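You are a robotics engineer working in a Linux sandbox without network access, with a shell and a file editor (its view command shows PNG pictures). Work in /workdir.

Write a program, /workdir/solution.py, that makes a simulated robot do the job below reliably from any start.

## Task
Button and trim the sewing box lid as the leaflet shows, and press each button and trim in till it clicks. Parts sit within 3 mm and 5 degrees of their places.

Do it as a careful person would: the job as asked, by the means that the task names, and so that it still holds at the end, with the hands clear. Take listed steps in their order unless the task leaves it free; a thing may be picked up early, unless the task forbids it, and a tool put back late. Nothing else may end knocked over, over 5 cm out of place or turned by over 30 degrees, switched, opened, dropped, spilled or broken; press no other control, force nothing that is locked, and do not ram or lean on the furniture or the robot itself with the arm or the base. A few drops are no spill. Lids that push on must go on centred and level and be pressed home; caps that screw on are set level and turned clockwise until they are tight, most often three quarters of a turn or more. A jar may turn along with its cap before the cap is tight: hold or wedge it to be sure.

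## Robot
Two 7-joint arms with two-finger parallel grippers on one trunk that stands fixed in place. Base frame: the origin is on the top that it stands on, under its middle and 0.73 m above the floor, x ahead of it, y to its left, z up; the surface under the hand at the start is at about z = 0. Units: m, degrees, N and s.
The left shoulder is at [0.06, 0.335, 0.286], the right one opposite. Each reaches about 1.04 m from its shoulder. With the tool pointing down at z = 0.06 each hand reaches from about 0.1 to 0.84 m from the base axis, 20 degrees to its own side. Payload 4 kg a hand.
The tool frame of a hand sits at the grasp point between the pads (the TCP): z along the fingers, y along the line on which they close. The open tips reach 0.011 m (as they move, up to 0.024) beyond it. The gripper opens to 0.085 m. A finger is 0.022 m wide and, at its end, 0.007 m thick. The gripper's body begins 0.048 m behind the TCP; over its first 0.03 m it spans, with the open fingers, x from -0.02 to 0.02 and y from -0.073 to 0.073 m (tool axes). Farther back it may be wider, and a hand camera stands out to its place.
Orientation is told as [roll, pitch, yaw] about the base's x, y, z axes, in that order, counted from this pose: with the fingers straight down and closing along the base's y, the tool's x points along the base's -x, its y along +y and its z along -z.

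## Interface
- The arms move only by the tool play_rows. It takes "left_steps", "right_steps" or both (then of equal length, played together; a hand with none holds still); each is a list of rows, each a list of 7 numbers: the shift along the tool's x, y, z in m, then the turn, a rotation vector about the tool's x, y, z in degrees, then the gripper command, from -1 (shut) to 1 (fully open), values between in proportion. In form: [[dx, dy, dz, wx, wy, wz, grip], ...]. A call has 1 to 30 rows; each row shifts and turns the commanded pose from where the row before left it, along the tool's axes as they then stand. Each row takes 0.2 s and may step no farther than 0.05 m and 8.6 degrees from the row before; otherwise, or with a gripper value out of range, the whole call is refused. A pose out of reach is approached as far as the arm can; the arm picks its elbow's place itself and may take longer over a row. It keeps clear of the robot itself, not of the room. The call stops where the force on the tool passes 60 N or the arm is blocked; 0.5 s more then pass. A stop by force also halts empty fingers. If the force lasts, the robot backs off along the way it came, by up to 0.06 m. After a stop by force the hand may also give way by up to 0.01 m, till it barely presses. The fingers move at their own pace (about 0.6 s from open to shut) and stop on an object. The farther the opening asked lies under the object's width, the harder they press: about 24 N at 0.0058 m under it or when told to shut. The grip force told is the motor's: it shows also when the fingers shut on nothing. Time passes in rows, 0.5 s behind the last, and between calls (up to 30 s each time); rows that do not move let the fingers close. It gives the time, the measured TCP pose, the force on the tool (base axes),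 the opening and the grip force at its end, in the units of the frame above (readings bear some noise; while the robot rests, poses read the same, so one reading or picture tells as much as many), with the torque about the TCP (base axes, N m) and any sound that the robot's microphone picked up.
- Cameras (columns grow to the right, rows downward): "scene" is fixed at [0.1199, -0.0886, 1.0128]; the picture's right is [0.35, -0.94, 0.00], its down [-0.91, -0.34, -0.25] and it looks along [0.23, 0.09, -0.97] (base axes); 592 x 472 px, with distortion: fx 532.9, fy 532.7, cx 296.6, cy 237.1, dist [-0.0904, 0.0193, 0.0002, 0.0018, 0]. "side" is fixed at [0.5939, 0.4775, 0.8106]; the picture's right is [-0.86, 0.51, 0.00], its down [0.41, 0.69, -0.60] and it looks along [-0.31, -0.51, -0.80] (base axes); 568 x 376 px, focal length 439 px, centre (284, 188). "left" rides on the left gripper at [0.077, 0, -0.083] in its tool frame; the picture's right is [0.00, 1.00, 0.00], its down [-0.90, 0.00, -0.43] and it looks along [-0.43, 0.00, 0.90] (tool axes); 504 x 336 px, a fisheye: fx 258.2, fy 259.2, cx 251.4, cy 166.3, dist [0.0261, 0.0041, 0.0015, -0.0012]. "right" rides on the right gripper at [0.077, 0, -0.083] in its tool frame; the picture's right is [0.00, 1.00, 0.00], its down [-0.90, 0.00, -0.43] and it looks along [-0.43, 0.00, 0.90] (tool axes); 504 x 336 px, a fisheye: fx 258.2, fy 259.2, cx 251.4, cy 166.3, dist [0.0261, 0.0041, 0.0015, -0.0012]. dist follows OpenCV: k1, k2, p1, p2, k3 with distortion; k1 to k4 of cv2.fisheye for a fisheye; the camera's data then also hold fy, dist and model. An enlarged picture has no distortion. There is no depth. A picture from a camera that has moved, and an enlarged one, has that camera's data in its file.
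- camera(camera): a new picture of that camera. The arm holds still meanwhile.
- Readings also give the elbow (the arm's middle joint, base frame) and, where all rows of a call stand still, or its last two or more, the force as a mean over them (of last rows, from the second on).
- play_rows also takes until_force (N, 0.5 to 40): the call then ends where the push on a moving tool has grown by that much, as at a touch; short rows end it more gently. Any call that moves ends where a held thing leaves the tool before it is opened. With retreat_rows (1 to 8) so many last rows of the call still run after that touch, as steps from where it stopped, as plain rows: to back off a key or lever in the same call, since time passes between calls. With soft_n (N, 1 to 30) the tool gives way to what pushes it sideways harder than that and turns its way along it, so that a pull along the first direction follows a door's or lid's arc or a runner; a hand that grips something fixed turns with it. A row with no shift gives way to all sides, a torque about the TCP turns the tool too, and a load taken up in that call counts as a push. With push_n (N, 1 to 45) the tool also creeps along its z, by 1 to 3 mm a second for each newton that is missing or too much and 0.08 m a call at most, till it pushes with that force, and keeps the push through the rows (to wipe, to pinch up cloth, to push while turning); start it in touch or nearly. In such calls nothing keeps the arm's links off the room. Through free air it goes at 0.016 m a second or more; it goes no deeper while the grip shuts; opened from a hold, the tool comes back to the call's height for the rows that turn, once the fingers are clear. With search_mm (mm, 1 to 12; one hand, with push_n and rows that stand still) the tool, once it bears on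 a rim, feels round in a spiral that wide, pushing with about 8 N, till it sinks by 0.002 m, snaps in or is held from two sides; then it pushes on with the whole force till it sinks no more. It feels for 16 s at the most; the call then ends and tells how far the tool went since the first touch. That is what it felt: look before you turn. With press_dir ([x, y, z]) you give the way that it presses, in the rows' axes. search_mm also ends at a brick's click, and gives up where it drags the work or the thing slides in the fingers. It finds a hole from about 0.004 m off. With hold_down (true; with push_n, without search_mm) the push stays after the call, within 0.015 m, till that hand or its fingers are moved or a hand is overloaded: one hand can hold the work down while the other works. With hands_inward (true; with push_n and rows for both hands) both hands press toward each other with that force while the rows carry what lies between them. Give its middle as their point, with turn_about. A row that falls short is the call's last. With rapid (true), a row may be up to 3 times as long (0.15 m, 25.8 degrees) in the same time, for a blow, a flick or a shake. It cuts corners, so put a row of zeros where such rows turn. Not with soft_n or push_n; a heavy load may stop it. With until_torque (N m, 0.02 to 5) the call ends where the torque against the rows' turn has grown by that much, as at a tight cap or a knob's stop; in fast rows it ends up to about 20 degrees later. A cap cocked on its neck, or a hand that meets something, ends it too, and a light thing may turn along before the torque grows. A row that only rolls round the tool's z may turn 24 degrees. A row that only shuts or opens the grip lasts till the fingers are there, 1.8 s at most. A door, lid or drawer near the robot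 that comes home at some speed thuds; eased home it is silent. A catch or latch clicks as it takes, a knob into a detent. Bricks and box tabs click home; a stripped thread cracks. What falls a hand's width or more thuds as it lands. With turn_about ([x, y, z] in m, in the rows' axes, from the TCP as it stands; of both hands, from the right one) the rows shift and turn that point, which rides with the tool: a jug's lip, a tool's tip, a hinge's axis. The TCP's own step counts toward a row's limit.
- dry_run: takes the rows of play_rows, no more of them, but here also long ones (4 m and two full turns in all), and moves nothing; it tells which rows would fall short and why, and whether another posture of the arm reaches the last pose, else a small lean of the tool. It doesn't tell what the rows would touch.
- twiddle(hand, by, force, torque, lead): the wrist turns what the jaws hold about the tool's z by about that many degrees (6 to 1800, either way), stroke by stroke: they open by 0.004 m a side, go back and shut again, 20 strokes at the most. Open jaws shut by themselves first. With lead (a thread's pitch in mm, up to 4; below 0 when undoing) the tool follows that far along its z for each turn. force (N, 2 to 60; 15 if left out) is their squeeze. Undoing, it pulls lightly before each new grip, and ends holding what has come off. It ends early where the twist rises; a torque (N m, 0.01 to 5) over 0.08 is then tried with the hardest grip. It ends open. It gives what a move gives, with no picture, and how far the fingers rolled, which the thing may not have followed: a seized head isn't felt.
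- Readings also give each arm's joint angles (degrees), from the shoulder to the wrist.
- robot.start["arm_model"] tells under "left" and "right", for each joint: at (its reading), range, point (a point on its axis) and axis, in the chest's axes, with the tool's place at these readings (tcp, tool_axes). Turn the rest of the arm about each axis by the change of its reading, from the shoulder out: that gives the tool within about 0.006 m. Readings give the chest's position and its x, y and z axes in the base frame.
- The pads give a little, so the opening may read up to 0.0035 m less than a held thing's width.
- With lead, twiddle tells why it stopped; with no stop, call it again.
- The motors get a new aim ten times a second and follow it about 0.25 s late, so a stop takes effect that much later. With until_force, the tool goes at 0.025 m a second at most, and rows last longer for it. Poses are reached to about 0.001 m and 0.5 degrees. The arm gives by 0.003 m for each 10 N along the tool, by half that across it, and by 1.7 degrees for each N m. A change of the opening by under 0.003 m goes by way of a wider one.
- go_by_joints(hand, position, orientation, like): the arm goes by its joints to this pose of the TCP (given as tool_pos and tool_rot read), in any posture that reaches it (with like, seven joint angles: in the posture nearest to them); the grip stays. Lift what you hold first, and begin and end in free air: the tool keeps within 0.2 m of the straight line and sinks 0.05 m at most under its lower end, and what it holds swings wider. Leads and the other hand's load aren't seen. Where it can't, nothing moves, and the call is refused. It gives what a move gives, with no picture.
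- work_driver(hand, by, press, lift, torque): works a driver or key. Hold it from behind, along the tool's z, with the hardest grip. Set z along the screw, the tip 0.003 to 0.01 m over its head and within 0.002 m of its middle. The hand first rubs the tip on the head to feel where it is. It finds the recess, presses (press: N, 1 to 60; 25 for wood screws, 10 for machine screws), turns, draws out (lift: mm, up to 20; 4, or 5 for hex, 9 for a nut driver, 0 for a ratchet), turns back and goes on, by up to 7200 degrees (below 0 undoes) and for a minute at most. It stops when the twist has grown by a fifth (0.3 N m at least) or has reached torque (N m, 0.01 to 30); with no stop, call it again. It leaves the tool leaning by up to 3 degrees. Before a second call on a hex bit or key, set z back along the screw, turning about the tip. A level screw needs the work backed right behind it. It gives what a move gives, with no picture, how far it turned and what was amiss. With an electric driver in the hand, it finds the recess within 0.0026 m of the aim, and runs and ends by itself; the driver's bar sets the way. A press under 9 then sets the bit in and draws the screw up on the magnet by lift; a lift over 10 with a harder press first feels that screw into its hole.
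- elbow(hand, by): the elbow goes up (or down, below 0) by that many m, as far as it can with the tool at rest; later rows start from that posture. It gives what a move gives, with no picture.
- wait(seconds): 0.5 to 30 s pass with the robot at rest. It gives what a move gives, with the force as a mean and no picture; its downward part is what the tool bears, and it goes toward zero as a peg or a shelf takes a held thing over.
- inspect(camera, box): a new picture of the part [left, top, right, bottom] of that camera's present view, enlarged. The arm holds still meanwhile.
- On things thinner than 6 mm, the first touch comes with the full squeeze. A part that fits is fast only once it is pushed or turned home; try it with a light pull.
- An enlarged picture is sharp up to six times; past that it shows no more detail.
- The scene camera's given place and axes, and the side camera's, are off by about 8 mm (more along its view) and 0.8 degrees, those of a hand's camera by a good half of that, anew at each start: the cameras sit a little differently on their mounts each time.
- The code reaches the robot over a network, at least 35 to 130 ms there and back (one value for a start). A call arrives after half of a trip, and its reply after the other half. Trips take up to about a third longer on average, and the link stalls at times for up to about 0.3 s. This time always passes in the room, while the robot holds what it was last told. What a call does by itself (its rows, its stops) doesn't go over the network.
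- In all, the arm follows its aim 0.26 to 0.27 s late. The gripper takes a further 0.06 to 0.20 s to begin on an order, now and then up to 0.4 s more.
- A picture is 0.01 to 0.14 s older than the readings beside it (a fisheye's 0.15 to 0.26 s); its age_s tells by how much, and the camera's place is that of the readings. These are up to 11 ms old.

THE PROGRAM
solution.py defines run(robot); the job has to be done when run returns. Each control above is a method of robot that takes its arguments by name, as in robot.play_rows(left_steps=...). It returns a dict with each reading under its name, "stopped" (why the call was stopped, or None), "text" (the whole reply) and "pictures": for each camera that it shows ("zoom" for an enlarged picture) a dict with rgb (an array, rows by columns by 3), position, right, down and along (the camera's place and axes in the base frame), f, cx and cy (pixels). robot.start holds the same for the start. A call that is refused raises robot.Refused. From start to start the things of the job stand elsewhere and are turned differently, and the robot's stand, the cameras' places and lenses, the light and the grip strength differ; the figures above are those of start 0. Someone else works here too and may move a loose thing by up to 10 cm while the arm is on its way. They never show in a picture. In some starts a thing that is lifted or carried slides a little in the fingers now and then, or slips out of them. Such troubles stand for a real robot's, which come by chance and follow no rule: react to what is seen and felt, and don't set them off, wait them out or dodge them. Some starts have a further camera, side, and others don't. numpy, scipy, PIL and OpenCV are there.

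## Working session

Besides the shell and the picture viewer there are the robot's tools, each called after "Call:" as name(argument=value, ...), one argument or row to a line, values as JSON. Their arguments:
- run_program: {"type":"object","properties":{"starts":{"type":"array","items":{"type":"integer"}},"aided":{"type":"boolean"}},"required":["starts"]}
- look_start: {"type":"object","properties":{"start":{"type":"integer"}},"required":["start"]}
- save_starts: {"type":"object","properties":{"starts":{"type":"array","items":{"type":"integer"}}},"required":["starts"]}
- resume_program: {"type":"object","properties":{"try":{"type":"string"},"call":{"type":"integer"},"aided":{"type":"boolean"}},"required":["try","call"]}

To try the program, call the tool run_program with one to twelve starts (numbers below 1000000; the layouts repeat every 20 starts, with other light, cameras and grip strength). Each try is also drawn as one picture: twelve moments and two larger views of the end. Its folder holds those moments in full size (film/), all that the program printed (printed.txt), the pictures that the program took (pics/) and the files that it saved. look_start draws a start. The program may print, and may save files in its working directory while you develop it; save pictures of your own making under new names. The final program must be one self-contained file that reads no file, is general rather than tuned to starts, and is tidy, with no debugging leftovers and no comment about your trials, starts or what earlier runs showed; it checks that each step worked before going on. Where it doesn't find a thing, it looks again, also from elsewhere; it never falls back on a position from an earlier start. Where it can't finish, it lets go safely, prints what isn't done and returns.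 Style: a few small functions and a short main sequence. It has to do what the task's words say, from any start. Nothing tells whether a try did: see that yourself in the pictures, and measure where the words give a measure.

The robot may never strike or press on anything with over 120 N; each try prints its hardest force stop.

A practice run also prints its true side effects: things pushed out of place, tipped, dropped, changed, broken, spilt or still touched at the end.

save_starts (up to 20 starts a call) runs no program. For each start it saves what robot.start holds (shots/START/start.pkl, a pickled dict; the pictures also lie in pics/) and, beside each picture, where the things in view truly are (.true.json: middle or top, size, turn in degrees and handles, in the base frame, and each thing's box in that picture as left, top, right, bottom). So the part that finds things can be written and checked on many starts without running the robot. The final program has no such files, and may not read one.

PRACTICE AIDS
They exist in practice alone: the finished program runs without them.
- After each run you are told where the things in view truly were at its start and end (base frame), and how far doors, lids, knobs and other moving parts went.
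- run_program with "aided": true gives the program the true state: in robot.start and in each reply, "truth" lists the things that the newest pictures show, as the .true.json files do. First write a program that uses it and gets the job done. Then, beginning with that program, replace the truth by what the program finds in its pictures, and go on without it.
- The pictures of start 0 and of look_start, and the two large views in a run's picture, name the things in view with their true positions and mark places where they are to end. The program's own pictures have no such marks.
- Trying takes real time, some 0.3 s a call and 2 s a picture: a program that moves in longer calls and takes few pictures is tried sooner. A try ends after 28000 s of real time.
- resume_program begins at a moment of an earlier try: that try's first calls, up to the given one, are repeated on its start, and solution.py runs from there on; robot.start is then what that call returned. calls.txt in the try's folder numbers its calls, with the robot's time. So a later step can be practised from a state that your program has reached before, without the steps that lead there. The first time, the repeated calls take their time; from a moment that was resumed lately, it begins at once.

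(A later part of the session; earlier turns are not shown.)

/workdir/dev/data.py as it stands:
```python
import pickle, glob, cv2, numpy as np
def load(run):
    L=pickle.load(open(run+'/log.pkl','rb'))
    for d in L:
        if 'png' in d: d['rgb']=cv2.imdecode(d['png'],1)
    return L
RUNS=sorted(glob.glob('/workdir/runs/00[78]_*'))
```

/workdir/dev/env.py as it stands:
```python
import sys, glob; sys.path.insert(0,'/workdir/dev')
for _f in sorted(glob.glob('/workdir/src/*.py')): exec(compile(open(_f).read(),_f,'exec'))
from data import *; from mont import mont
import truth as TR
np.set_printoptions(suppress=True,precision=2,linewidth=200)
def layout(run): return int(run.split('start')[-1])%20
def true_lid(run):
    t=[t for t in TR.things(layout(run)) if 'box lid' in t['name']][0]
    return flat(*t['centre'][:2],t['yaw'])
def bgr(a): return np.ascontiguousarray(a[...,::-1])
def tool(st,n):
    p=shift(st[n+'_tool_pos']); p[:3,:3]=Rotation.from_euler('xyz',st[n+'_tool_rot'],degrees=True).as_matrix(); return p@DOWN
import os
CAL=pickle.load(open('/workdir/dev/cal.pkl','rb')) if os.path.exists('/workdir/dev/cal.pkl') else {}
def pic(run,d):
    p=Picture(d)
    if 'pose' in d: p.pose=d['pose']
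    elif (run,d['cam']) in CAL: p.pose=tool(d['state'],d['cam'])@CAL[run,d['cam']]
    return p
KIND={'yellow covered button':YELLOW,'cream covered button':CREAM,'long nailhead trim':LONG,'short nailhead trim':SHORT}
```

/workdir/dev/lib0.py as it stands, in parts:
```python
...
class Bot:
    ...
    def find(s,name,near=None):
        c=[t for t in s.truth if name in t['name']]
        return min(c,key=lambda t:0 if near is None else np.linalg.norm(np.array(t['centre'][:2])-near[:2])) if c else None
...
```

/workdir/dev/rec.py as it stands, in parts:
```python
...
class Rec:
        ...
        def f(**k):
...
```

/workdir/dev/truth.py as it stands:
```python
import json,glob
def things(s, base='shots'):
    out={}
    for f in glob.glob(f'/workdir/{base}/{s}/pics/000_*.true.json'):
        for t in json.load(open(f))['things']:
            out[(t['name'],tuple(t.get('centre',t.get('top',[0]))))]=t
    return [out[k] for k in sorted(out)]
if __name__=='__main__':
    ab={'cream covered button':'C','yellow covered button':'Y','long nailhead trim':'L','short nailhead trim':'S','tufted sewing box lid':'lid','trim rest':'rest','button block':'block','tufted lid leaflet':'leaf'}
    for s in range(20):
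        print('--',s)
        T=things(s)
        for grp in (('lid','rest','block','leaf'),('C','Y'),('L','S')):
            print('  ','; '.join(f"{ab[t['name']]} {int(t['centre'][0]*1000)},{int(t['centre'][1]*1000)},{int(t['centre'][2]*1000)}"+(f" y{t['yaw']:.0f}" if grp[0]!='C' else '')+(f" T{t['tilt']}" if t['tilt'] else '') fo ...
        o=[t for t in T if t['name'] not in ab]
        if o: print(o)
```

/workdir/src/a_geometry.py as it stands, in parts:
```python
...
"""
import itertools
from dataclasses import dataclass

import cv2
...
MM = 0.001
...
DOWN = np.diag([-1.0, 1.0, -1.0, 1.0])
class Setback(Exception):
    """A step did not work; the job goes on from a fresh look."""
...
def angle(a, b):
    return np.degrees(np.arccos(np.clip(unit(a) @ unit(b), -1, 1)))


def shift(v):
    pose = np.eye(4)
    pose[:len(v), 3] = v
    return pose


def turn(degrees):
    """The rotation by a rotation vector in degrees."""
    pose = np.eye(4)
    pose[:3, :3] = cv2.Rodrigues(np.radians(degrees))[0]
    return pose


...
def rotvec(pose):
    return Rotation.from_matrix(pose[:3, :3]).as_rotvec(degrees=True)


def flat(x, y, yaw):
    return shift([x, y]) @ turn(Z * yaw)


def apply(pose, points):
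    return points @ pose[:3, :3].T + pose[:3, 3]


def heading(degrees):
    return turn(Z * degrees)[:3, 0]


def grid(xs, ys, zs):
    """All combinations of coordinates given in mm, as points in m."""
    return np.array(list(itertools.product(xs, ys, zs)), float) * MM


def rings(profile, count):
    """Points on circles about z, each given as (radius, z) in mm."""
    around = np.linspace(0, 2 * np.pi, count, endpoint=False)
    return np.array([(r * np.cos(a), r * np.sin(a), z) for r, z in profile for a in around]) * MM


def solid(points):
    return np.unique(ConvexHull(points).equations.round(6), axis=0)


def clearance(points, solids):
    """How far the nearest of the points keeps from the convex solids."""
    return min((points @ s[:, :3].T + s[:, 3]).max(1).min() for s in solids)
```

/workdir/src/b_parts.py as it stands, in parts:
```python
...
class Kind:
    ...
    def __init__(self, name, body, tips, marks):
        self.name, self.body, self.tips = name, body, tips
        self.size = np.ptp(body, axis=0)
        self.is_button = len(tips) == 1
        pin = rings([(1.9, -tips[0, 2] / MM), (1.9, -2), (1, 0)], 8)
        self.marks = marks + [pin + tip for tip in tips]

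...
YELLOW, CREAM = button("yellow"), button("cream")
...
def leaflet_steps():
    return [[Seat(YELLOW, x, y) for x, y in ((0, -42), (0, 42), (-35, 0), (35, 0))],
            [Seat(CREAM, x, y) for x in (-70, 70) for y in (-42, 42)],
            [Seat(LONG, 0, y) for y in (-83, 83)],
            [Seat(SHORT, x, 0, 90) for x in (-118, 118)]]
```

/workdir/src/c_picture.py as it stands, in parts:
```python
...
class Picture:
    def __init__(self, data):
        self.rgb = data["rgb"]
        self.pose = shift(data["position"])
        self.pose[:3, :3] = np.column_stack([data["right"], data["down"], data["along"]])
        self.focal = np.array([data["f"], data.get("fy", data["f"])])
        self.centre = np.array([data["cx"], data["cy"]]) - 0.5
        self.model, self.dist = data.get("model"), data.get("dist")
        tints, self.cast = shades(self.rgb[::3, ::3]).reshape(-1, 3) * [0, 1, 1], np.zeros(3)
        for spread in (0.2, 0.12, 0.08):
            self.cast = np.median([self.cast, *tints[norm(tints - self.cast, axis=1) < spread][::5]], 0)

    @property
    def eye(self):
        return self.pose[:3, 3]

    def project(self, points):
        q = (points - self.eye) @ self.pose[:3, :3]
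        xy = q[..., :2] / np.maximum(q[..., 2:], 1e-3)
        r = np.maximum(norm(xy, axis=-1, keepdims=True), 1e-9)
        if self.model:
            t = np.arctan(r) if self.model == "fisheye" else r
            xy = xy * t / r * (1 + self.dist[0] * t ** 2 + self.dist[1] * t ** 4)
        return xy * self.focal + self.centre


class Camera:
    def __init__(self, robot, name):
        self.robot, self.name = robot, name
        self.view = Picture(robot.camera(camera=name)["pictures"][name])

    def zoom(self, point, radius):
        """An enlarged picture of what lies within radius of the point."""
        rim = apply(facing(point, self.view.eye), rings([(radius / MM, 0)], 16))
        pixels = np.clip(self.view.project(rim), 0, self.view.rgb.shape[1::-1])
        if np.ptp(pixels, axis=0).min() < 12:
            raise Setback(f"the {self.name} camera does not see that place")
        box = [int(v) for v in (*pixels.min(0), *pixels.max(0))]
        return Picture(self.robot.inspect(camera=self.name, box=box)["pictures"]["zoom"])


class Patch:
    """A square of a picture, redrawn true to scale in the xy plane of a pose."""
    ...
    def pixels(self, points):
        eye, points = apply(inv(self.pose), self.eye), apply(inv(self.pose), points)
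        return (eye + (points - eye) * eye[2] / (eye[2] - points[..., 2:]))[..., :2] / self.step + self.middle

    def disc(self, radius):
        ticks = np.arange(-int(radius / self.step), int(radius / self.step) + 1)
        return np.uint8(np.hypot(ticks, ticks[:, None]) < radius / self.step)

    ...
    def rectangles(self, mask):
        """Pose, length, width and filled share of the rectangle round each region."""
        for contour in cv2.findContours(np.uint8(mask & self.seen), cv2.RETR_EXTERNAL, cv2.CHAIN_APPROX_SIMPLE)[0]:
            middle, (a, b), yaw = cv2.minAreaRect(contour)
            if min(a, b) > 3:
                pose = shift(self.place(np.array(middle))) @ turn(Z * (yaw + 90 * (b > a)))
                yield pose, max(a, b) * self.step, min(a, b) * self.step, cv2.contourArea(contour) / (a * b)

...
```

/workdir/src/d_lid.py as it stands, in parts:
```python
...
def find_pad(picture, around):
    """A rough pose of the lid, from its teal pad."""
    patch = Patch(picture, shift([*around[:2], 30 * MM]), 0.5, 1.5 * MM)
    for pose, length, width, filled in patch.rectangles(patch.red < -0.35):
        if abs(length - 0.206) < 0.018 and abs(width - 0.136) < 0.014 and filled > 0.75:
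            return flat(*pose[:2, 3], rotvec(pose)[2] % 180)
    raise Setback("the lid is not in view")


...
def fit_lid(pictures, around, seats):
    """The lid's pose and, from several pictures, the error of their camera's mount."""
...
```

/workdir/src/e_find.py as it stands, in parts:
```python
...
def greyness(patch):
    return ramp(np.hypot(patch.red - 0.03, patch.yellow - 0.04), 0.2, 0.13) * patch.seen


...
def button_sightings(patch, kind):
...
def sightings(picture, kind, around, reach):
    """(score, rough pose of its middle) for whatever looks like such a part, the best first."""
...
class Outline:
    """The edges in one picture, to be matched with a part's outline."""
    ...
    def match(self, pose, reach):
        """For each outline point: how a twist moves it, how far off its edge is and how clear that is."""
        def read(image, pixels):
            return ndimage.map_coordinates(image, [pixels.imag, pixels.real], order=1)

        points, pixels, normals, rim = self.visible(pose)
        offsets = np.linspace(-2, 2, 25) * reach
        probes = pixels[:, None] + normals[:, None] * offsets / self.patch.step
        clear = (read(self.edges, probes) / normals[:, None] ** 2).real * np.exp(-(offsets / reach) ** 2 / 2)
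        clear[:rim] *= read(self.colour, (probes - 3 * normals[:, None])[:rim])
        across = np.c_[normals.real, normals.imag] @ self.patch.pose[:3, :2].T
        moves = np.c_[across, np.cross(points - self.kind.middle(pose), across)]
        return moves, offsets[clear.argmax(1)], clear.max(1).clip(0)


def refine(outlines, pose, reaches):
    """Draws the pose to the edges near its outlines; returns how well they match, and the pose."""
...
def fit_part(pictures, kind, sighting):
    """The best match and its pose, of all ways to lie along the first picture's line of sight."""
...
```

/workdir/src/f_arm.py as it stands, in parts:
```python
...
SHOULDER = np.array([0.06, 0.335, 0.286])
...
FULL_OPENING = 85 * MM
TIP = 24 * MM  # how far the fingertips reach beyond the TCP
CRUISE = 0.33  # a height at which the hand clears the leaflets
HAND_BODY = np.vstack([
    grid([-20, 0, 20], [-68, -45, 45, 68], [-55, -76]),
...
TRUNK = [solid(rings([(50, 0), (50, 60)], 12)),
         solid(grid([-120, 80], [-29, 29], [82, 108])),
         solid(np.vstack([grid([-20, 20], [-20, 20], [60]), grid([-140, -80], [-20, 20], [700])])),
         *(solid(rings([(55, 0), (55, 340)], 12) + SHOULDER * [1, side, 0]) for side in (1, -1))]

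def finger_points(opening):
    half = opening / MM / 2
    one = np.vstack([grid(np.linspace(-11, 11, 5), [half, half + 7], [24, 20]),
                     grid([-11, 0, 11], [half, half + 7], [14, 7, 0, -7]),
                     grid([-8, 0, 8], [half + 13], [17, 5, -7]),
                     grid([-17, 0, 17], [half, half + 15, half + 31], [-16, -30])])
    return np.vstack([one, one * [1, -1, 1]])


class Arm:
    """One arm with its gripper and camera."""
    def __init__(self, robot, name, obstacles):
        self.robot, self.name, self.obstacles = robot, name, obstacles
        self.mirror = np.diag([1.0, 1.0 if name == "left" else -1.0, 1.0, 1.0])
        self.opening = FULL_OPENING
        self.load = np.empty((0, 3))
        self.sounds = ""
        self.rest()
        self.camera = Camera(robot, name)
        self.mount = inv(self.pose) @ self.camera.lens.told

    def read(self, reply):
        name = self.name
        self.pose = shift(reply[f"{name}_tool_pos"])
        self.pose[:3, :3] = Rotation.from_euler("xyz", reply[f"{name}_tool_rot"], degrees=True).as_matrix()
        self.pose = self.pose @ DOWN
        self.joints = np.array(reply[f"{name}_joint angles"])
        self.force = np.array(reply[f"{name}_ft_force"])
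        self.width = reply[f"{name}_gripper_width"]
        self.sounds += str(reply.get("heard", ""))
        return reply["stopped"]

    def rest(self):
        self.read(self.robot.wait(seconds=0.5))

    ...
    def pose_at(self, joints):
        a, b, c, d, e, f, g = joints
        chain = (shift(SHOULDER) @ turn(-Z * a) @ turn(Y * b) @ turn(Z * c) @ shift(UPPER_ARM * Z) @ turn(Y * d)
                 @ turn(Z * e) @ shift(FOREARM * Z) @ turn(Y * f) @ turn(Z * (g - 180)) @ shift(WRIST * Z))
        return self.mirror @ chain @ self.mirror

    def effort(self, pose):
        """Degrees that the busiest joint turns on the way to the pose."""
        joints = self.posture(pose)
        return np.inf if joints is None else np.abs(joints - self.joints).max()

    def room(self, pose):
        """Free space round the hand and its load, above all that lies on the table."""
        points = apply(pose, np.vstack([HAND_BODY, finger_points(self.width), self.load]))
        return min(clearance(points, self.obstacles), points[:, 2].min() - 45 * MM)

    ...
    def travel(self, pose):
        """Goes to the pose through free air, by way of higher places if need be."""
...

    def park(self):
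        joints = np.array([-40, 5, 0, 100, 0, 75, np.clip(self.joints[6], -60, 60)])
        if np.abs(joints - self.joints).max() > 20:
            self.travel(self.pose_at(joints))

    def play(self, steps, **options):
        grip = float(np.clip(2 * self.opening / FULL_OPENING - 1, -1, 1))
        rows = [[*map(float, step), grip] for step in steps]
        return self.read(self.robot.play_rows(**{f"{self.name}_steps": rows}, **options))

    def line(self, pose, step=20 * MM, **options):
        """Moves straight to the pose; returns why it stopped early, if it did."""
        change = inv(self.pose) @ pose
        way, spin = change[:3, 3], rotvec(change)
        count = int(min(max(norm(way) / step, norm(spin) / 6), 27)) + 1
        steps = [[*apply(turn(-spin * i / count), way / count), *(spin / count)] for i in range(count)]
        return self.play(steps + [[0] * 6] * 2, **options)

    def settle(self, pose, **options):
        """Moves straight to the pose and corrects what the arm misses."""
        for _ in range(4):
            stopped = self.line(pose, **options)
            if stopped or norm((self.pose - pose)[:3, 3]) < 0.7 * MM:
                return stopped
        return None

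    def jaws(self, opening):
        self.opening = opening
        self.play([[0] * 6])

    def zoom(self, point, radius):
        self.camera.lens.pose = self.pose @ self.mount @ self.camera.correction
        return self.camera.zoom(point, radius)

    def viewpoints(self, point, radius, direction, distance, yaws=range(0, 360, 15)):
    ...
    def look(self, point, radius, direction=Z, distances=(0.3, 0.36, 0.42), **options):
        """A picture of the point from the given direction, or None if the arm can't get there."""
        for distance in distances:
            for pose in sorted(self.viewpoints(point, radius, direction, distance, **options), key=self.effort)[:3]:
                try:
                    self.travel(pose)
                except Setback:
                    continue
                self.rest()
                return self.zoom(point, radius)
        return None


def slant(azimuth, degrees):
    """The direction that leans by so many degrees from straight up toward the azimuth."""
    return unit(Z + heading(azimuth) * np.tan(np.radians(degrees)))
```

View /workdir/dev/a.png

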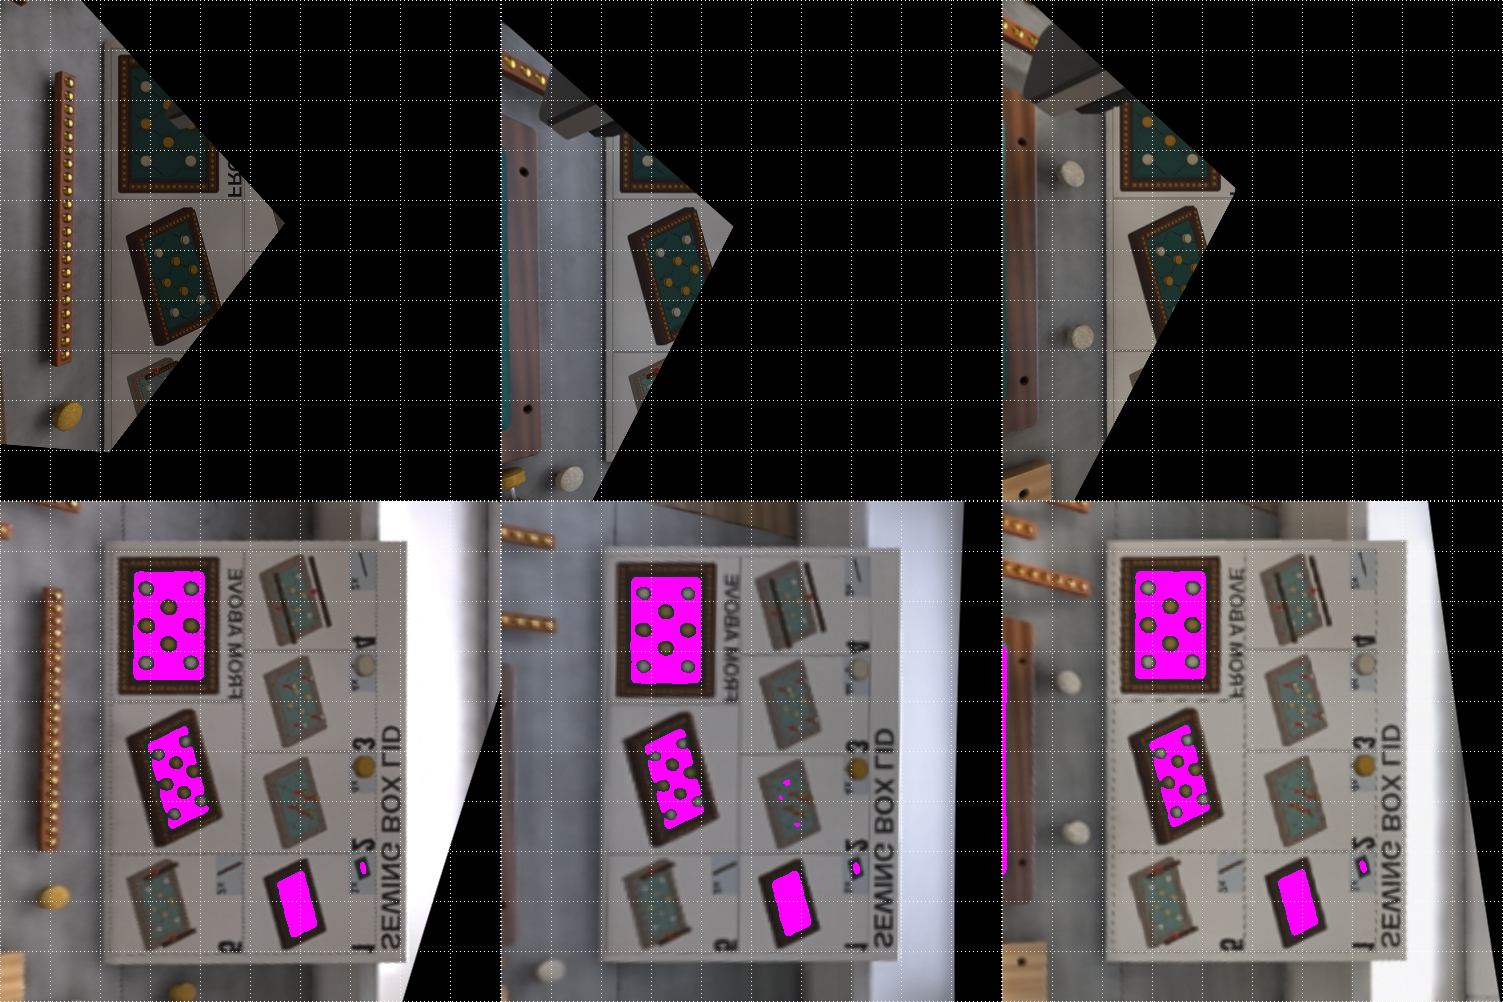

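```bash
cd /workdir
python3 - <<'E'
s=open('src/f_arm.py').read()
s=s.replace('''        self.load = np.empty((0, 3))
''','''        self.kind, self.hold = None, None  # what it holds, and that part's pose in the tool frame
''')
s=s.replace("self.mount = inv(self.pose) @ self.camera.lens.told","self.mount = inv(self.pose) @ self.camera.view.pose")
s=s.replace('''        points = apply(pose, np.vstack([HAND_BODY, finger_points(self.width), self.load]))
''','''        load = [apply(self.hold, self.kind.extremes)] if self.kind else []
        points = apply(pose, np.vstack([HAND_BODY, finger_points(self.width), *load]))
''')
s=s.replace('''        self.camera.lens.pose = self.pose @ self.mount @ self.camera.correction
        return self.camera.zoom(point, radius)
''','''        self.camera.view.pose = self.pose @ self.mount
        return self.camera.zoom(point, radius)
''')
s=s.replace('''        for distance in distances:
            for pose in sorted''','''        for distance in distances:
            if is_hidden(point, point + direction * distance, self.obstacles):
                break
            for pose in sorted''')
s=s.replace('''    def settle(self''','''    def can_reach(self, pose):
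        """Whether the robot itself finds the straight way to the pose in reach."""
        change = inv(self.pose) @ pose
        row = [*change[:3, 3].tolist(), *rotvec(change).tolist(), self.grip_order]
        return "every row is in reach" in self.robot.dry_run(**{f"{self.name}_steps": [row]})["text"]

    def settle(self''')
s=s.replace('''    def play(self, steps, **options):
        grip = float(np.clip(2 * self.opening / FULL_OPENING - 1, -1, 1))
        rows = [[*map(float, step), grip] for step in steps]
''','''    @property
    def grip_order(self):
        return float(2 * self.opening / FULL_OPENING - 1)

    def play(self, steps, **options):
        rows = [[*map(float, step), self.grip_order] for step in steps]
''')
s=s.replace('''def finger_points(opening):
    half = opening / MM / 2
    one = np.vstack([grid(np.linspace(-11, 11, 5), [half, half + 7], [24, 20]),
                     grid([-11, 0, 11], [half, half + 7], [14, 7, 0, -7]),
                     grid([-8, 0, 8], [half + 13], [17, 5, -7]),
                     grid([-17, 0, 17], [half, half + 15, half + 31], [-16, -30])])
''','''def finger_points(opening):
    one = FINGER + Y * opening / 2
''')
s=s.replace('''HAND_BODY = np.vstack([''','''FINGER = np.vstack([
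    grid(np.linspace(-11, 11, 5), [0, 7], [24, 20]), grid([-11, 0, 11], [0, 7], [14, 7, 0, -7]),
    grid([-8, 0, 8], [13], [17, 5, -7]), grid([-17, 0, 17], [0, 15, 31], [-16, -30])])
HAND_BODY = np.vstack([''')
s=s[:s.index("def slant")]
open('src/f_arm.py','w').write(s)

s=open('src/a_geometry.py').read()
s=s.replace("from dataclasses import dataclass\n","")
s=s.replace('''def grid(xs''','''def slant(azimuth, degrees):
    """The direction that leans by so many degrees from straight up toward the azimuth."""
    return turn(heading(azimuth + 90) * degrees)[:3, 2]


def yaw_of(direction):
    return np.degrees(np.arctan2(direction[1], direction[0]))


def grid(xs''')
s+='''def is_hidden(point, eye, solids):
    return clearance(np.linspace(point, eye, 100), solids) < 8 * MM


'''
open('src/a_geometry.py','w').write(s)

s=open('src/c_picture.py').read()
s=s.replace('''class Camera:
''','''class Camera:
    """Whoever knows better where the camera is corrects view.pose; enlarged pictures follow it."""

''')
s=s.replace('''        return Picture(self.robot.inspect(camera=self.name, box=box)["pictures"]["zoom"])
''','''        picture = Picture(self.robot.inspect(camera=self.name, box=box)["pictures"]["zoom"])
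        picture.pose = self.view.pose
        return picture
''')
open('src/c_picture.py','w').write(s)

s=open('src/b_parts.py').read()
s=s.replace('''        self.size = np.ptp(body, axis=0)
''','''        self.size, self.extremes = np.ptp(body, axis=0), np.vstack([body, tips])
''')
open('src/b_parts.py','w').write(s)

s=open('src/e_find.py').read()
s=s.replace('''        across = np.c_[normals.real, normals.imag] @ self.patch.pose[:3, :2].T
        moves =''','''        across = np.array([(self.patch.pixels(points + axis * self.patch.step) @ [1, 1j] - pixels) / normals
                           for axis in (X, Y, Z)]).real.T
        moves =''')
open('src/e_find.py','w').write(s)

s=open('src/d_lid.py').read()
s=s.replace("rotvec(pose)[2] % 180","yaw_of(pose[:, 0]) % 180")
s+='''def find_leaflet(picture, lid):
    """The leaflet's stand, its neighbour and the wall as solids, from the two big drawings of the lid."""
    patch = Patch(picture, shift([*lid[:2, 3], 60 * MM]), 0.6, 2 * MM)
    drawings = [(length * width, pose[:3, 3]) for pose, length, width, _ in patch.rectangles(patch.red < -0.3)
                if 0.07 < length < 0.17 and width > 0.025]
    for (_, a), (_, b) in itertools.combinations(sorted(drawings, key=lambda drawing: -drawing[0]), 2):
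        if abs(norm(b - a) - 0.152) < 0.012:
            right, left = sorted([a, b], key=lambda middle: middle[1])
            stand = flat(*right[:2], yaw_of(left - right) - 90) @ shift([-35 * MM, 125 * MM])
            shapes = [np.vstack([grid([0, 193], ends, [0]), grid([152], ends, [267])])
                      for ends in ([-213, 213], [420, 900])] + [grid([215, 400], [-900, 900], [0, 900])]
            return [solid(apply(stand, shape)) for shape in shapes]
    raise Setback("the leaflet is not in view")


'''
open('src/d_lid.py','w').write(s)
E
cat > src/g_bench.py <<'E'
# ---------------------------------------------------------------- looking about

class Bench:
    """The robot and what it knows of its workplace."""

    def __init__(self, robot, seats):
        self.seats, self.lid, self.obstacles = seats, None, list(TRUNK)
        self.arms = [Arm(robot, name, self.obstacles) for name in ("left", "right")]
        self.scene = Camera(robot, "scene")
        self.failed_grasps = []

    def other(self, arm):
        return self.arms[arm is self.arms[0]]

    def arm_for(self, point):
        """The arm that works best at the point; the other one makes way."""
        def strain(arm):
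            distance = norm((point - apply(arm.mirror, SHOULDER))[:2])
            return distance + (distance < 0.3)

        arm = min(self.arms, key=strain)
        self.other(arm).park()
        return arm

    def scene_views(self):
        for arm in self.arms:
            arm.park()
        for place in grid([360], [-100, -350, 150], [20]):
            yield self.scene.zoom(place, 0.32), place, 0.32

    def hand_views(self):
        for place in grid([160, 340, 520], range(400, -700, -200), [20]).reshape(3, -1, 3).swapaxes(0, 1).reshape(-1, 3):
            picture = self.arm_for(place).look(place, 0.22, distances=(0.42, 0.36))
            if picture:
                yield picture, place, 0.14

    def search(self, find):
        """What the function finds in the first view of the table that shows it."""
        for picture, place, _ in itertools.chain(self.scene_views(), self.hand_views()):
            with suppress(Setback):
                return find(picture, place)
        raise Setback("the lid or its leaflet is nowhere to be seen")

    def get_ready(self):
        """Finds the lid and the leaflet, and sets all cameras right on the lid's holes."""
        def mind_leaflet():
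            self.obstacles[:] = TRUNK + self.search(lambda picture, _: find_leaflet(picture, self.lid))

        for arm in self.arms:
            arm.line(shift(Z * max(CRUISE - arm.pose[2, 3], 0)) @ arm.pose)
        self.lid = self.search(find_pad)
        mind_leaflet()
        for arm in self.arms:
            self.other(arm).park()
            self.measure_lid(arm, calibrate=True)
        arm.park()
        with suppress(Setback):
            seen = find_pad(self.scene.zoom(self.lid[:3, 3], 0.22), self.lid[:3, 3])
            self.scene.view.pose = self.lid @ inv(seen) @ self.scene.view.pose
        mind_leaflet()

    def measure_lid(self, arm, calibrate=False):
        views = [(0, 0, range(0, 360, 15))]
        if calibrate:
            views = [(azimuth * arm.mirror[1, 1], lean, np.array([-15, 0, 15]) + yaw * arm.mirror[1, 1])
                     for azimuth, lean, yaw in ((0, 0, 0), (90, 18, 0), (200, 18, 90), (270, 18, 180), (90, 15, 180))]
        for _ in range(3):
            middle = self.lid[:3, 3] + 27 * MM * Z
            pictures = [arm.look(middle, 0.16, slant(azimuth, lean), (0.36 - 0.09 * (i % 2), 0.32, 0.41), yaws=yaws)
                        for i, (azimuth, lean, yaws) in enumerate(views)]
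            try:
                self.lid, error = fit_lid([p for p in pictures if p], middle, [s for s in self.seats if not s.done])
            except Setback:
                self.lid = self.search(find_pad)
                self.other(arm).park()
                continue
            arm.mount = arm.mount @ error
            return
        raise Setback("the lid cannot be measured")

    def loose_parts(self, kind, picture, around, reach):
        """Sightings other than drawings on the leaflet and parts that are in place."""
        def is_seated(point):
            return any((abs(apply(inv(self.lid @ seat.pose), point)) < seat.kind.size / 2 + 4 * MM)[:2].all()
                       for seat in self.seats if seat.done)

        return [(score, pose) for score, pose in sightings(picture, kind, around, reach)
                if not is_hidden(pose[:3, 3], picture.eye, self.obstacles) and not is_seated(pose[:3, 3])]

    def survey(self, kind, misses):
        """Places where such parts seem to lie, the likeliest first; a miss counts against a place."""
        leads = []
        for views in (self.scene_views(), self.hand_views()):
            leads += [(score - 0.15 * sum(norm(pose[:3, 3] - miss) < 25 * MM for miss in misses), pose[:3, 3])
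                      for view in views for score, pose in self.loose_parts(kind, *view)]
            leads.sort(key=lambda lead: -lead[0])
            if leads and leads[0][0] > (0.6 if kind.is_button else 0.4):
                break
        places = []
        for score, place in leads:
            if score > leads[0][0] - 0.25 and all(norm(place - known) > 20 * MM for known in places):
                places.append(place)
        return places

    def examine(self, kind, place):
        """The pose of the part at or near the place, and the ground round it."""
        for _ in range(3):
            arm, place = self.arm_for(place), np.array([*place[:2], 20 * MM])
            overview = arm.look(place, 0.13 + kind.size[0] / 6, distances=(0.3 + kind.size[0] / 4, 0.42))
            found = overview and self.loose_parts(kind, overview, place, 0.12)
            if not found:
                raise Setback(f"no {kind.name} there")
            _, sighting = max(found, key=lambda f: f[0] - 3 * norm(f[1][:3, 3] - place))
            off_centre, place = norm(sighting[:3, 3] - place), sighting[:3, 3]
            if off_centre < 30 * MM:
                break
        radius = kind.size[0] / 2 + 25 * MM
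        pictures, taken = [arm.zoom(place, radius)], []
        first = yaw_of(-place if kind.is_button else sighting[:, 0])
        for lean, aside in itertools.product((32, 20), (90, -90, 45, -45, 135, -135, 0)):
            direction = slant(first + aside, lean)
            if len(taken) < 2 and all(angle(direction, d) > 35 for d in taken):
                picture = arm.look(place, radius, direction, np.array([0.24, 0.3, 0.38]) + kind.size[0] / 3)
                if picture:
                    pictures.append(picture)
                    taken.append(direction)
        match, pose = fit_part(pictures, kind, sighting)
        if not taken or match < (0.16 if kind.is_button else 0.07):
            raise Setback(f"the {kind.name} cannot be made out")
        return levelled(kind, pose), Ground(overview, place, apply(pose, kind.body))


def levelled(kind, pose):
    """The pose with its y level, and without a lean that is too small to be told from noise."""
    if kind.is_button:
        axis = min([pose[:3, 2], Z, -Z], key=lambda a: angle(a, pose[:3, 2]) + 4.5 * any(a[:2]))
        attitude = turn(Z * yaw_of(axis)) @ turn(Y * angle(axis, Z))
    else:
        roll = (np.degrees(np.arctan2(pose[2, 1], pose[2, 2])) + 45) % 90 - 45
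        attitude = shift(-pose[:3, 3]) @ pose @ turn(-X * roll * (abs(roll) < 12))
    return shift(kind.middle(pose)) @ attitude @ shift(Z * kind.size[2] / 2)


class Ground:
    """How high things may stand round a place, judged by their colours from above."""

    def __init__(self, picture, place, ignored=None):
        self.patch = patch = Patch(picture, shift([*place[:2], 12 * MM]), 0.2, 1 * MM)
        wood = np.hypot(patch.red - 0.23, patch.yellow - 0.33) < 0.12
        heights = np.select([~patch.seen, greyness(patch) > 0.5, wood], [36, 0, 20], 36).astype(np.uint8)
        heights[cv2.dilate(np.uint8(button_sightings(patch, CREAM)[0] > 0.55), patch.disc(10 * MM)) > 0] = 36
        if ignored is not None:
            outline = cv2.convexHull(np.int32(patch.pixels(ignored).round()))
            cv2.polylines(cv2.fillConvexPoly(heights, outline, 0), [outline], True, 0, 4)
        heights = cv2.dilate(cv2.medianBlur(heights, 5), patch.disc(2.5 * MM))
        self.heights = ndimage.gaussian_filter(heights * MM, 3)

    def risk(self, points):
        """About the depth in cm to which the points may dip into things."""
        columns, rows = ((points - self.patch.pose[:3, 3])[:, :2] / self.patch.step + self.patch.middle).T
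        depths = ndimage.map_coordinates(self.heights, [rows, columns], order=1, cval=36 * MM) - points[:, 2]
        return np.sort(depths.clip(0))[-6:].mean() / (10 * MM)


E
cat > src/h_handle.py <<'E'
# ---------------------------------------------------------------- handling parts

MAX_LEAN = 22  # the most that a part may lean in the fingers when it is put in
LYING = 58  # the lean of a button that lies on its rim and the tip of its pin


def lean_of(hold):
    return angle(hold[:3, 2], Z)


def holds(kind):
    """Ways to hold a part: (cost, its pose in the tool frame, its width between the fingers)."""
    if not kind.is_button:
        for roll, spin, along in itertools.product((0, 90, 180, 270), (0, 180), range(-50, 51, 10)):
            width, height = kind.size[[2, 1] if roll % 180 else [1, 2]]
            middle = shift([along * MM, 0, TIP + 2 * MM - height / 2])
            cost = 2.5 + abs(abs(along) - 40) / 80 if roll else abs(along) / 25
            yield cost, middle @ turn(Z * spin) @ turn(X * roll) @ shift(Z * kind.size[2] / 2), width
        return
    for spin, depth in itertools.product(range(0, 360, 15), (4, 2.5)):
        for lean in (*range(-120, 121, 10), 170, 180, 190):
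            by_pin = lean > 120
            cost = (4 - depth) / 4 + (2.5 + abs(lean - 180) / 30 if by_pin else abs(lean) / 50 + 2 * (abs(lean) > MAX_LEAN))
            hold = shift(Z * (TIP - depth * MM)) @ turn(Y * lean) @ turn(Z * spin) @ shift(Z * (-8 if by_pin else 5) * MM)
            yield cost, hold, 4 * MM if by_pin else kind.size[1]


def above(pose):
    """Where the hand waits before it goes down to the pose."""
    way = Z - pose[:3, 2]
    return shift(way / way[2] * max(95 * MM - pose[2, 3], 35 * MM)) @ pose


def hazard(bench, ground, pose, opening):
    """A cost for having the hand down at the pose; infinite where it does not fit."""
    fingers, body = apply(pose, finger_points(opening)), apply(pose, HAND_BODY)
    past_lid = abs(apply(inv(bench.lid), fingers)) - [0.13, 0.095, 0.026]
    if fingers[:, 2].min() < 0.5 * MM or past_lid.max(1).min() < 0.5 * MM or body[:, 2].min() < 15 * MM:
        return np.inf
    free = clearance(np.vstack([fingers, body, apply(above(pose), HAND_BODY)]), bench.obstacles)
    if free < 6 * MM:
        return np.inf
    return ground.risk(np.vstack([fingers, body])) + max(0, 1.5 - free / (20 * MM)) + angle(pose[:3, 2], -Z) / 80


def grasps(bench, kind, part, ground):
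    """(arm, tool pose, the part's width) for the ways to pick the part up, the best first."""
    options = []
    for cost, hold, width in holds(kind):
        pose = part @ inv(hold)
        if angle(pose[:3, 2], -Z) < 56:
            cost += hazard(bench, ground, pose, width + 9 * MM)
            cost += sum(norm((pose - failed)[:3, 3]) < 8 * MM and norm(rotvec(inv(failed) @ pose)) < 25
                        for failed in bench.failed_grasps)
            if cost < np.inf:
                options += [(cost + max(arm.effort(pose), arm.effort(above(pose))) / 400 + 0.5 * arm.is_parked,
                             arm, pose, width) for arm in bench.arms]
    return [option[1:] for option in sorted(options, key=lambda option: option[0]) if option[0] < np.inf]


def follow(arms, kind, pose):
    """How well the part matches near the pose where it is thought to be, and its pose there."""
    middle = kind.middle(pose)
    outlines = [Outline(arm.zoom(middle, kind.size[0] / 2 + 20 * MM), kind, middle) for arm in arms]
    return refine(outlines, pose, (3, 2, 1.5, 1, 0.7, 0.5, 0.5))


def grip(arm, kind, part, width):
    arm.jaws(0)
    if abs(arm.width - width) > 3.5 * MM:
        arm.jaws(max(arm.width, width) + 6 * MM)
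        raise Setback(f"the fingers did not get the {kind.name}")
    arm.kind, arm.hold = kind, inv(arm.pose) @ part
    arm.hold[1, 3] -= kind.middle(arm.hold)[1]


def let_go(arm, gap):
    arm.jaws(arm.width + gap)
    arm.kind = None


def pick(bench, kind, place):
    """Picks up the part at or near the place; returns the arm that holds it."""
    part, ground = bench.examine(kind, place)
    for _ in range(6):
        options = grasps(bench, kind, part, ground)
        if not options:
            break
        arm, pose, width = options[0]
        bench.failed_grasps.append(pose)
        bench.other(arm).park()
        arm.jaws(width + 9 * MM)
        try:
            arm.travel(above(pose))
        except Setback:
            continue
        if not arm.can_reach(pose):
            continue
        follow([arm], kind, part)
        arm.settle(pose, step=2.5 * MM, until_force=4)
        if norm((arm.pose - pose)[:3, 3]) > 3 * MM:
            raise Setback(f"the fingers met something on their way to the {kind.name}")
        grip(arm, kind, part, width)
        arm.rise()
        bench.failed_grasps.pop()
        return arm
    raise Setback(f"the {kind.name} cannot be reached")


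def lay_down(bench, arm):
    """Lays the held part on bare table, a button so that it can be taken by its head; returns where."""
    kind, lean = arm.kind, lean_of(arm.hold)
    tip = np.clip(lean - LYING, 0, 45) * np.sign(arm.hold[0, 2]) * kind.is_button
    attitude = DOWN @ turn(-Y * tip)
    lowest = apply(attitude, np.vstack([finger_points(arm.width), apply(arm.hold, kind.extremes)]))[:, 2].min()
    for aside in (0, -0.15, 0.2):
        area = np.array([bench.lid[0, 3] / 2, bench.lid[1, 3] + aside, 0])
        picture = arm.look(area, 0.17, distances=(0.38, 0.44))
        if not picture:
            continue
        ground, options = Ground(picture, area), []
        for spot in area + grid(range(-80, 81, 20), range(-100, 101, 20), [0]):
            crowding = ground.risk(spot + rings([(r, r / 4) for r in range(0, 71, 10)], 24))
            for yaw in range(0, 360, 30) if crowding < 1.5 else ():
                pose = shift(spot + Z * (0.7 * MM - lowest)) @ turn(Z * yaw) @ attitude
                pose = shift((spot - kind.middle(pose @ arm.hold))[:2]) @ pose
                again = shift(spot + 14 * MM * Z) @ turn(Z * yaw_of((pose @ arm.hold)[:, 2]) + Z * 180) @ DOWN @ turn(Y * 45) @ shift(-Z * 21 * MM)
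                cost = crowding + max(arm.effort(p) for p in (pose, above(pose), again, above(again))) / 400
                if cost < np.inf:
                    options.append((cost + sum(hazard(bench, ground, p, 32 * MM) for p in (pose, again)), pose, spot))
        for cost, pose, spot in sorted(options, key=lambda option: option[0])[:3]:
            if cost < 2.5:
                with suppress(Setback):
                    arm.travel(above(pose))
                    arm.settle(pose, step=2.5 * MM, until_force=3)
                    let_go(arm, 9 * MM)
                    arm.line(above(pose), step=8 * MM)
                    return spot
    raise Setback("there is no bare place on the table")


def hand_over(bench, giver):
    """Passes a part that is held the wrong way round to the other hand, which it returns."""
    def back(pose):
        return pose @ shift(-70 * MM * Z)

    kind, taker, options = giver.kind, bench.other(giver), []
    upright = [(cost, hold, width) for cost, hold, width in holds(kind) if lean_of(hold) < 1
               and (kind.is_button or abs((inv(hold) - inv(giver.hold))[0, 3]) > 37 * MM)]
    for lean, roll in itertools.product((45, 90), range(0, 360, 90)):
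        give = (shift([0.39, 0, 0.22]) @ turn(-X * lean * giver.mirror[1, 1]) @ DOWN @ turn(Z * roll) @ shift(-TIP * Z))
        for cost, hold, width in upright:
            take = give @ giver.hold @ inv(hold)
            efforts = [arm.effort(p) for arm, pose in ((giver, give), (taker, take)) for p in (pose, back(pose))]
            options.append((cost + sum(efforts) / 800 + angle(take[:3, 2], give[:3, 2] * [1, -1, 1]) / 20, give, hold, width))
    _, give, hold, width = min(options, key=lambda option: option[0])
    giver.travel(back(give))
    taker.jaws(width + 12 * MM)
    taker.travel(back(give @ giver.hold @ inv(hold)))
    giver.settle(give)
    taker.rest()
    match, part = follow([giver, taker], kind, giver.pose @ giver.hold)
    if taker.settle(part @ inv(hold), step=3 * MM, until_force=4):
        taker.line(back(taker.pose))
        raise Setback("the hands touched")
    try:
        grip(taker, kind, part, width)
        let_go(giver, 14 * MM)
    finally:
        for arm in (giver, taker):
            arm.line(back(arm.pose), step=10 * MM)
    giver.park()
    return taker


def fetch(bench, kind, place):
    """Gets a part from near the place into a hand, pins first; returns that arm."""
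    for _ in range(4):
        arm = pick(bench, kind, place)
        if lean_of(arm.hold) < MAX_LEAN:
            return arm
        if not kind.is_button or lean_of(arm.hold) > 150:
            return hand_over(bench, arm)
        place = lay_down(bench, arm)
    raise Setback(f"the {kind.name} cannot be turned the right way up")


def insert(bench, arm, seats):
    """Sets the held part's pins into the holes of one of the seats, lets go and returns that seat."""
    def pose_over(seat, spin, height):
        return shift(Z * height) @ bench.lid @ seat.pose @ turn(Z * spin) @ inv(arm.hold)

    def cost(option):
        pose = pose_over(*option, 0)
        return (max(arm.effort(pose), arm.effort(pose_over(*option, 40 * MM))) / 2000
                + norm(pose[:3, 3] - apply(arm.mirror, SHOULDER)))

    kind, pin = arm.kind, arm.kind.tips[0, 2]
    for _ in range(3):
        bench.measure_lid(arm)
        seat, spin = min(itertools.product(seats, range(0, 360, 90 if kind.is_button else 180)), key=cost)
        arm.travel(pose_over(seat, spin, 40 * MM))
        arm.rest()
        follow([arm], kind, arm.pose @ arm.hold)
        arm.settle(pose_over(seat, spin, pin + 4 * MM), step=4 * MM, until_force=4)
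        touched = arm.line(pose_over(seat, spin, -3 * MM), step=1 * MM, until_force=4)
        if touched and (arm.pose - pose_over(seat, spin, 0))[2, 3] < pin / 2:
            let_go(arm, 4.5 * MM)
            return seat
        arm.rise()
    raise Setback(f"the {kind.name} does not go in")


def press_home(bench, arm, seat):
    """Presses on the part over each pin with shut fingers, till it has clicked and sits at its depth."""
    upright = turn(Z * yaw_of(-arm.pose[:, 0])) @ DOWN
    tops = [shift(hole + Z * (seat.kind.size[2] + TIP)) @ upright for hole in apply(bench.lid, seat.holes)]
    arm.line(arm.pose @ shift(-26 * MM * Z), step=6 * MM)
    arm.jaws(0)
    for force in (8, 20):
        proud = []
        for top in tops:
            arm.settle(shift(14 * MM * Z) @ top)
            arm.line(shift(-9 * MM * Z) @ top, step=1 * MM, until_force=force)
            proud.append((arm.pose - top)[2, 3])
            arm.line(shift(14 * MM * Z) @ top)
        if np.abs(proud).max() < 2 * MM and ("snap" in arm.sounds or force == 20):
            seat.done = True
            break
    arm.rise()
    if not seat.done:
        raise Setback(f"the {seat.kind.name} is not home")


def free_hands(bench):
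    for arm in bench.arms:
        arm.rise()
    for arm in bench.arms:
        if arm.kind:
            bench.other(arm).park()
            lay_down(bench, arm)


E
cat > src/m_main.py <<'E'
# ---------------------------------------------------------------- the job

def do_step(bench, step):
    """Fits all parts of one step of the leaflet."""
    kind, places, misses = step[0].kind, [], []
    while seats := [seat for seat in step if not seat.done]:
        places = places or bench.survey(kind, misses)[:len(seats)]
        if not places or len(misses) > 10:
            raise Setback(f"no further {kind.name} could be fitted")
        place = places.pop(0)
        try:
            arm = fetch(bench, kind, place)
            arm.sounds = ""
            press_home(bench, arm, insert(bench, arm, seats))
        except Setback as setback:
            print(f"Looking again: {setback}.")
            places = []
            misses.append(place)
            free_hands(bench)


def run(robot):
    steps = leaflet_steps()
    bench = Bench(robot, [seat for step in steps for seat in step])
    try:
        bench.get_ready()
        for step in steps:
            do_step(bench, step)
    except Setback as setback:
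        print(f"Stopped: {setback}.")
    for arm in bench.arms:
        with suppress(Setback):
            arm.park()
    missing = [seat.kind.name for seat in bench.seats if not seat.done]
    print(f"Not done: {', '.join(missing)}." if missing else "All buttons and trims are pressed home.")
E
python3 - <<'E'
s=open('/workdir/src/f_arm.py').read()
s=s.replace('''    def park(self):
        joints = np.array([-40, 5, 0, 100, 0, 75, np.clip(self.joints[6], -60, 60)])
        if np.abs(joints - self.joints).max() > 20:
            self.travel(self.pose_at(joints))
''','''    @property
    def is_parked(self):
        return np.abs(PARKED - self.joints[:6]).max() < 20

    def park(self):
        if not self.is_parked:
            self.travel(self.pose_at([*PARKED, np.clip(self.joints[6], -60, 60)]))
''')
s=s.replace('''FINGER = np''','''PARKED = np.array([-40, 5, 0, 100, 0, 75])
FINGER = np''',1)
s=s.replace('''    def jaws(self''','''    def rise(self):
        self.line(shift(Z * max(105 * MM - self.pose[2, 3], 0)) @ self.pose, step=10 * MM)

    def jaws(self''')
s=s.replace('''        return reply["stopped"]
''','''        if self.kind and self.width < 1.5 * MM:
            lost, self.kind = self.kind, None
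            raise Setback(f"the {lost.name} slipped out of the fingers")
        return reply["stopped"]
''')
open('/workdir/src/f_arm.py','w').write(s)
E
python3 - <<'E'
exec(open('/workdir/dev/env.py').read())
for r in RUNS:
    L=load(r); t=[t for t in TR.things(layout(r)) if 'lid leaflet' in t['name']]
    d=[d for d in L if d['cam']=='scene']; p=Picture(d[0]); print(np.abs(Picture(d[1]).pose-p.pose).max(),end=' ')
    p.pose=CAL[r]@inv(find_pad(p,CAL[r][:3,3]))@p.pose
    S=find_leaflet(p,CAL[r])[0]; f=S[np.argmin(S[:,0])]; e=S[abs(S[:,1])>.9]
    yc=np.mean(-(e[:,3]+e[:,0]*.625)/e[:,1]); print(r[-7:],np.array([-(f[3]+f[1]*yc)/f[0]+.0965,yc])*1000,round(yaw_of(-f),1),t and (t[0]['centre'],t[0]['yaw']))
E
```

```text
0.0 _start0 [630.8  -94.69] -2.7 ([0.625, -0.09, 0.133], -90.0)
0.0 Traceback (most recent call last):
  File "<stdin>", line 6, in <module>
  File "/workdir/src/d_lid.py", line 59, in find_leaflet
    raise Setback("the leaflet is not in view")
Setback: the leaflet is not in view
```

```bash
cd /workdir; sed -i 's/^import itertools$/import itertools\nfrom contextlib import suppress/' src/a_geometry.py; python3 - <<'E'
exec(open('/workdir/dev/env.py').read())
for r in RUNS:
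    L=load(r); t=[t for t in TR.things(layout(r)) if 'lid leaflet' in t['name']]
    if not t: continue
    t=t[0]; T=flat(*t['centre'][:2],t['yaw']+90)@shift([-.0965,0])
    d=[d for d in L if d['cam']=='scene']; p=Picture(d[0])
    p.pose=CAL[r]@inv(find_pad(p,CAL[r][:3,3]))@p.pose
    patch = Patch(p, shift([*CAL[r][:2, 3], 60 * MM]), 0.6, 2 * MM); out=[]
    m=ndimage.binary_fill_holes((patch.red<-0.2)&patch.seen); lab,n=ndimage.label(m)
    for pose,a,b,f in patch.rectangles(patch.red<-0.2):
        q=apply(inv(T),pose[:3,3])*1000
        if 0<q[0]<100 and abs(q[1])<210 and a>.04:
            u=patch.pixels(pose[:3,3]).astype(int); c=apply(inv(T),patch.points[lab==lab[u[1],u[0]]].mean(0))*1000
            out.append(f'{q[0]:.0f},{q[1]:.0f} c{c[0]:.0f},{c[1]:.0f} {a*1000:.0f}x{b*1000:.0f}')
    print(r[-7:],p.eye,out)
E
```

```text
_start0 [ 0.13 -0.09  1.01] ['42,26 c43,27 96x40', '34,-127 c35,-126 114x62']
_start1 [ 0.46 -0.13  1.42] ['39,26 c39,27 97x26', '35,-127 c34,-125 112x40']
_start5 [ 0.08 -0.18  1.04] ['39,27 c38,27 94x42', '32,-122 c31,-121 112x66']
_start7 [0.61 0.52 0.71] ['93,47 c93,47 80x22']
start30 [ 0.13 -0.18  1.09] ['38,24 c38,25 95x39', '33,-127 c33,-125 112x60']
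start32 [ 0.37 -0.2   1.05] ['42,24 c43,25 98x30', '34,-129 c36,-128 114x46']
start33 [-0.1   0.04  1.03] ['44,23 c44,25 94x51', '34,-128 c35,-126 120x76']
start34 [ 0.22 -0.32  1.13] ['39,28 c39,28 97x33', '33,-123 c32,-124 112x54']
start36 [ 0.48 -0.11  1.44] ['37,25 c37,25 95x24', '32,-126 c32,-125 110x37']
start39 [-0.09 -0.11  0.99] ['51,27 c49,28 96x51', '40,-128 c40,-127 120x81']
```

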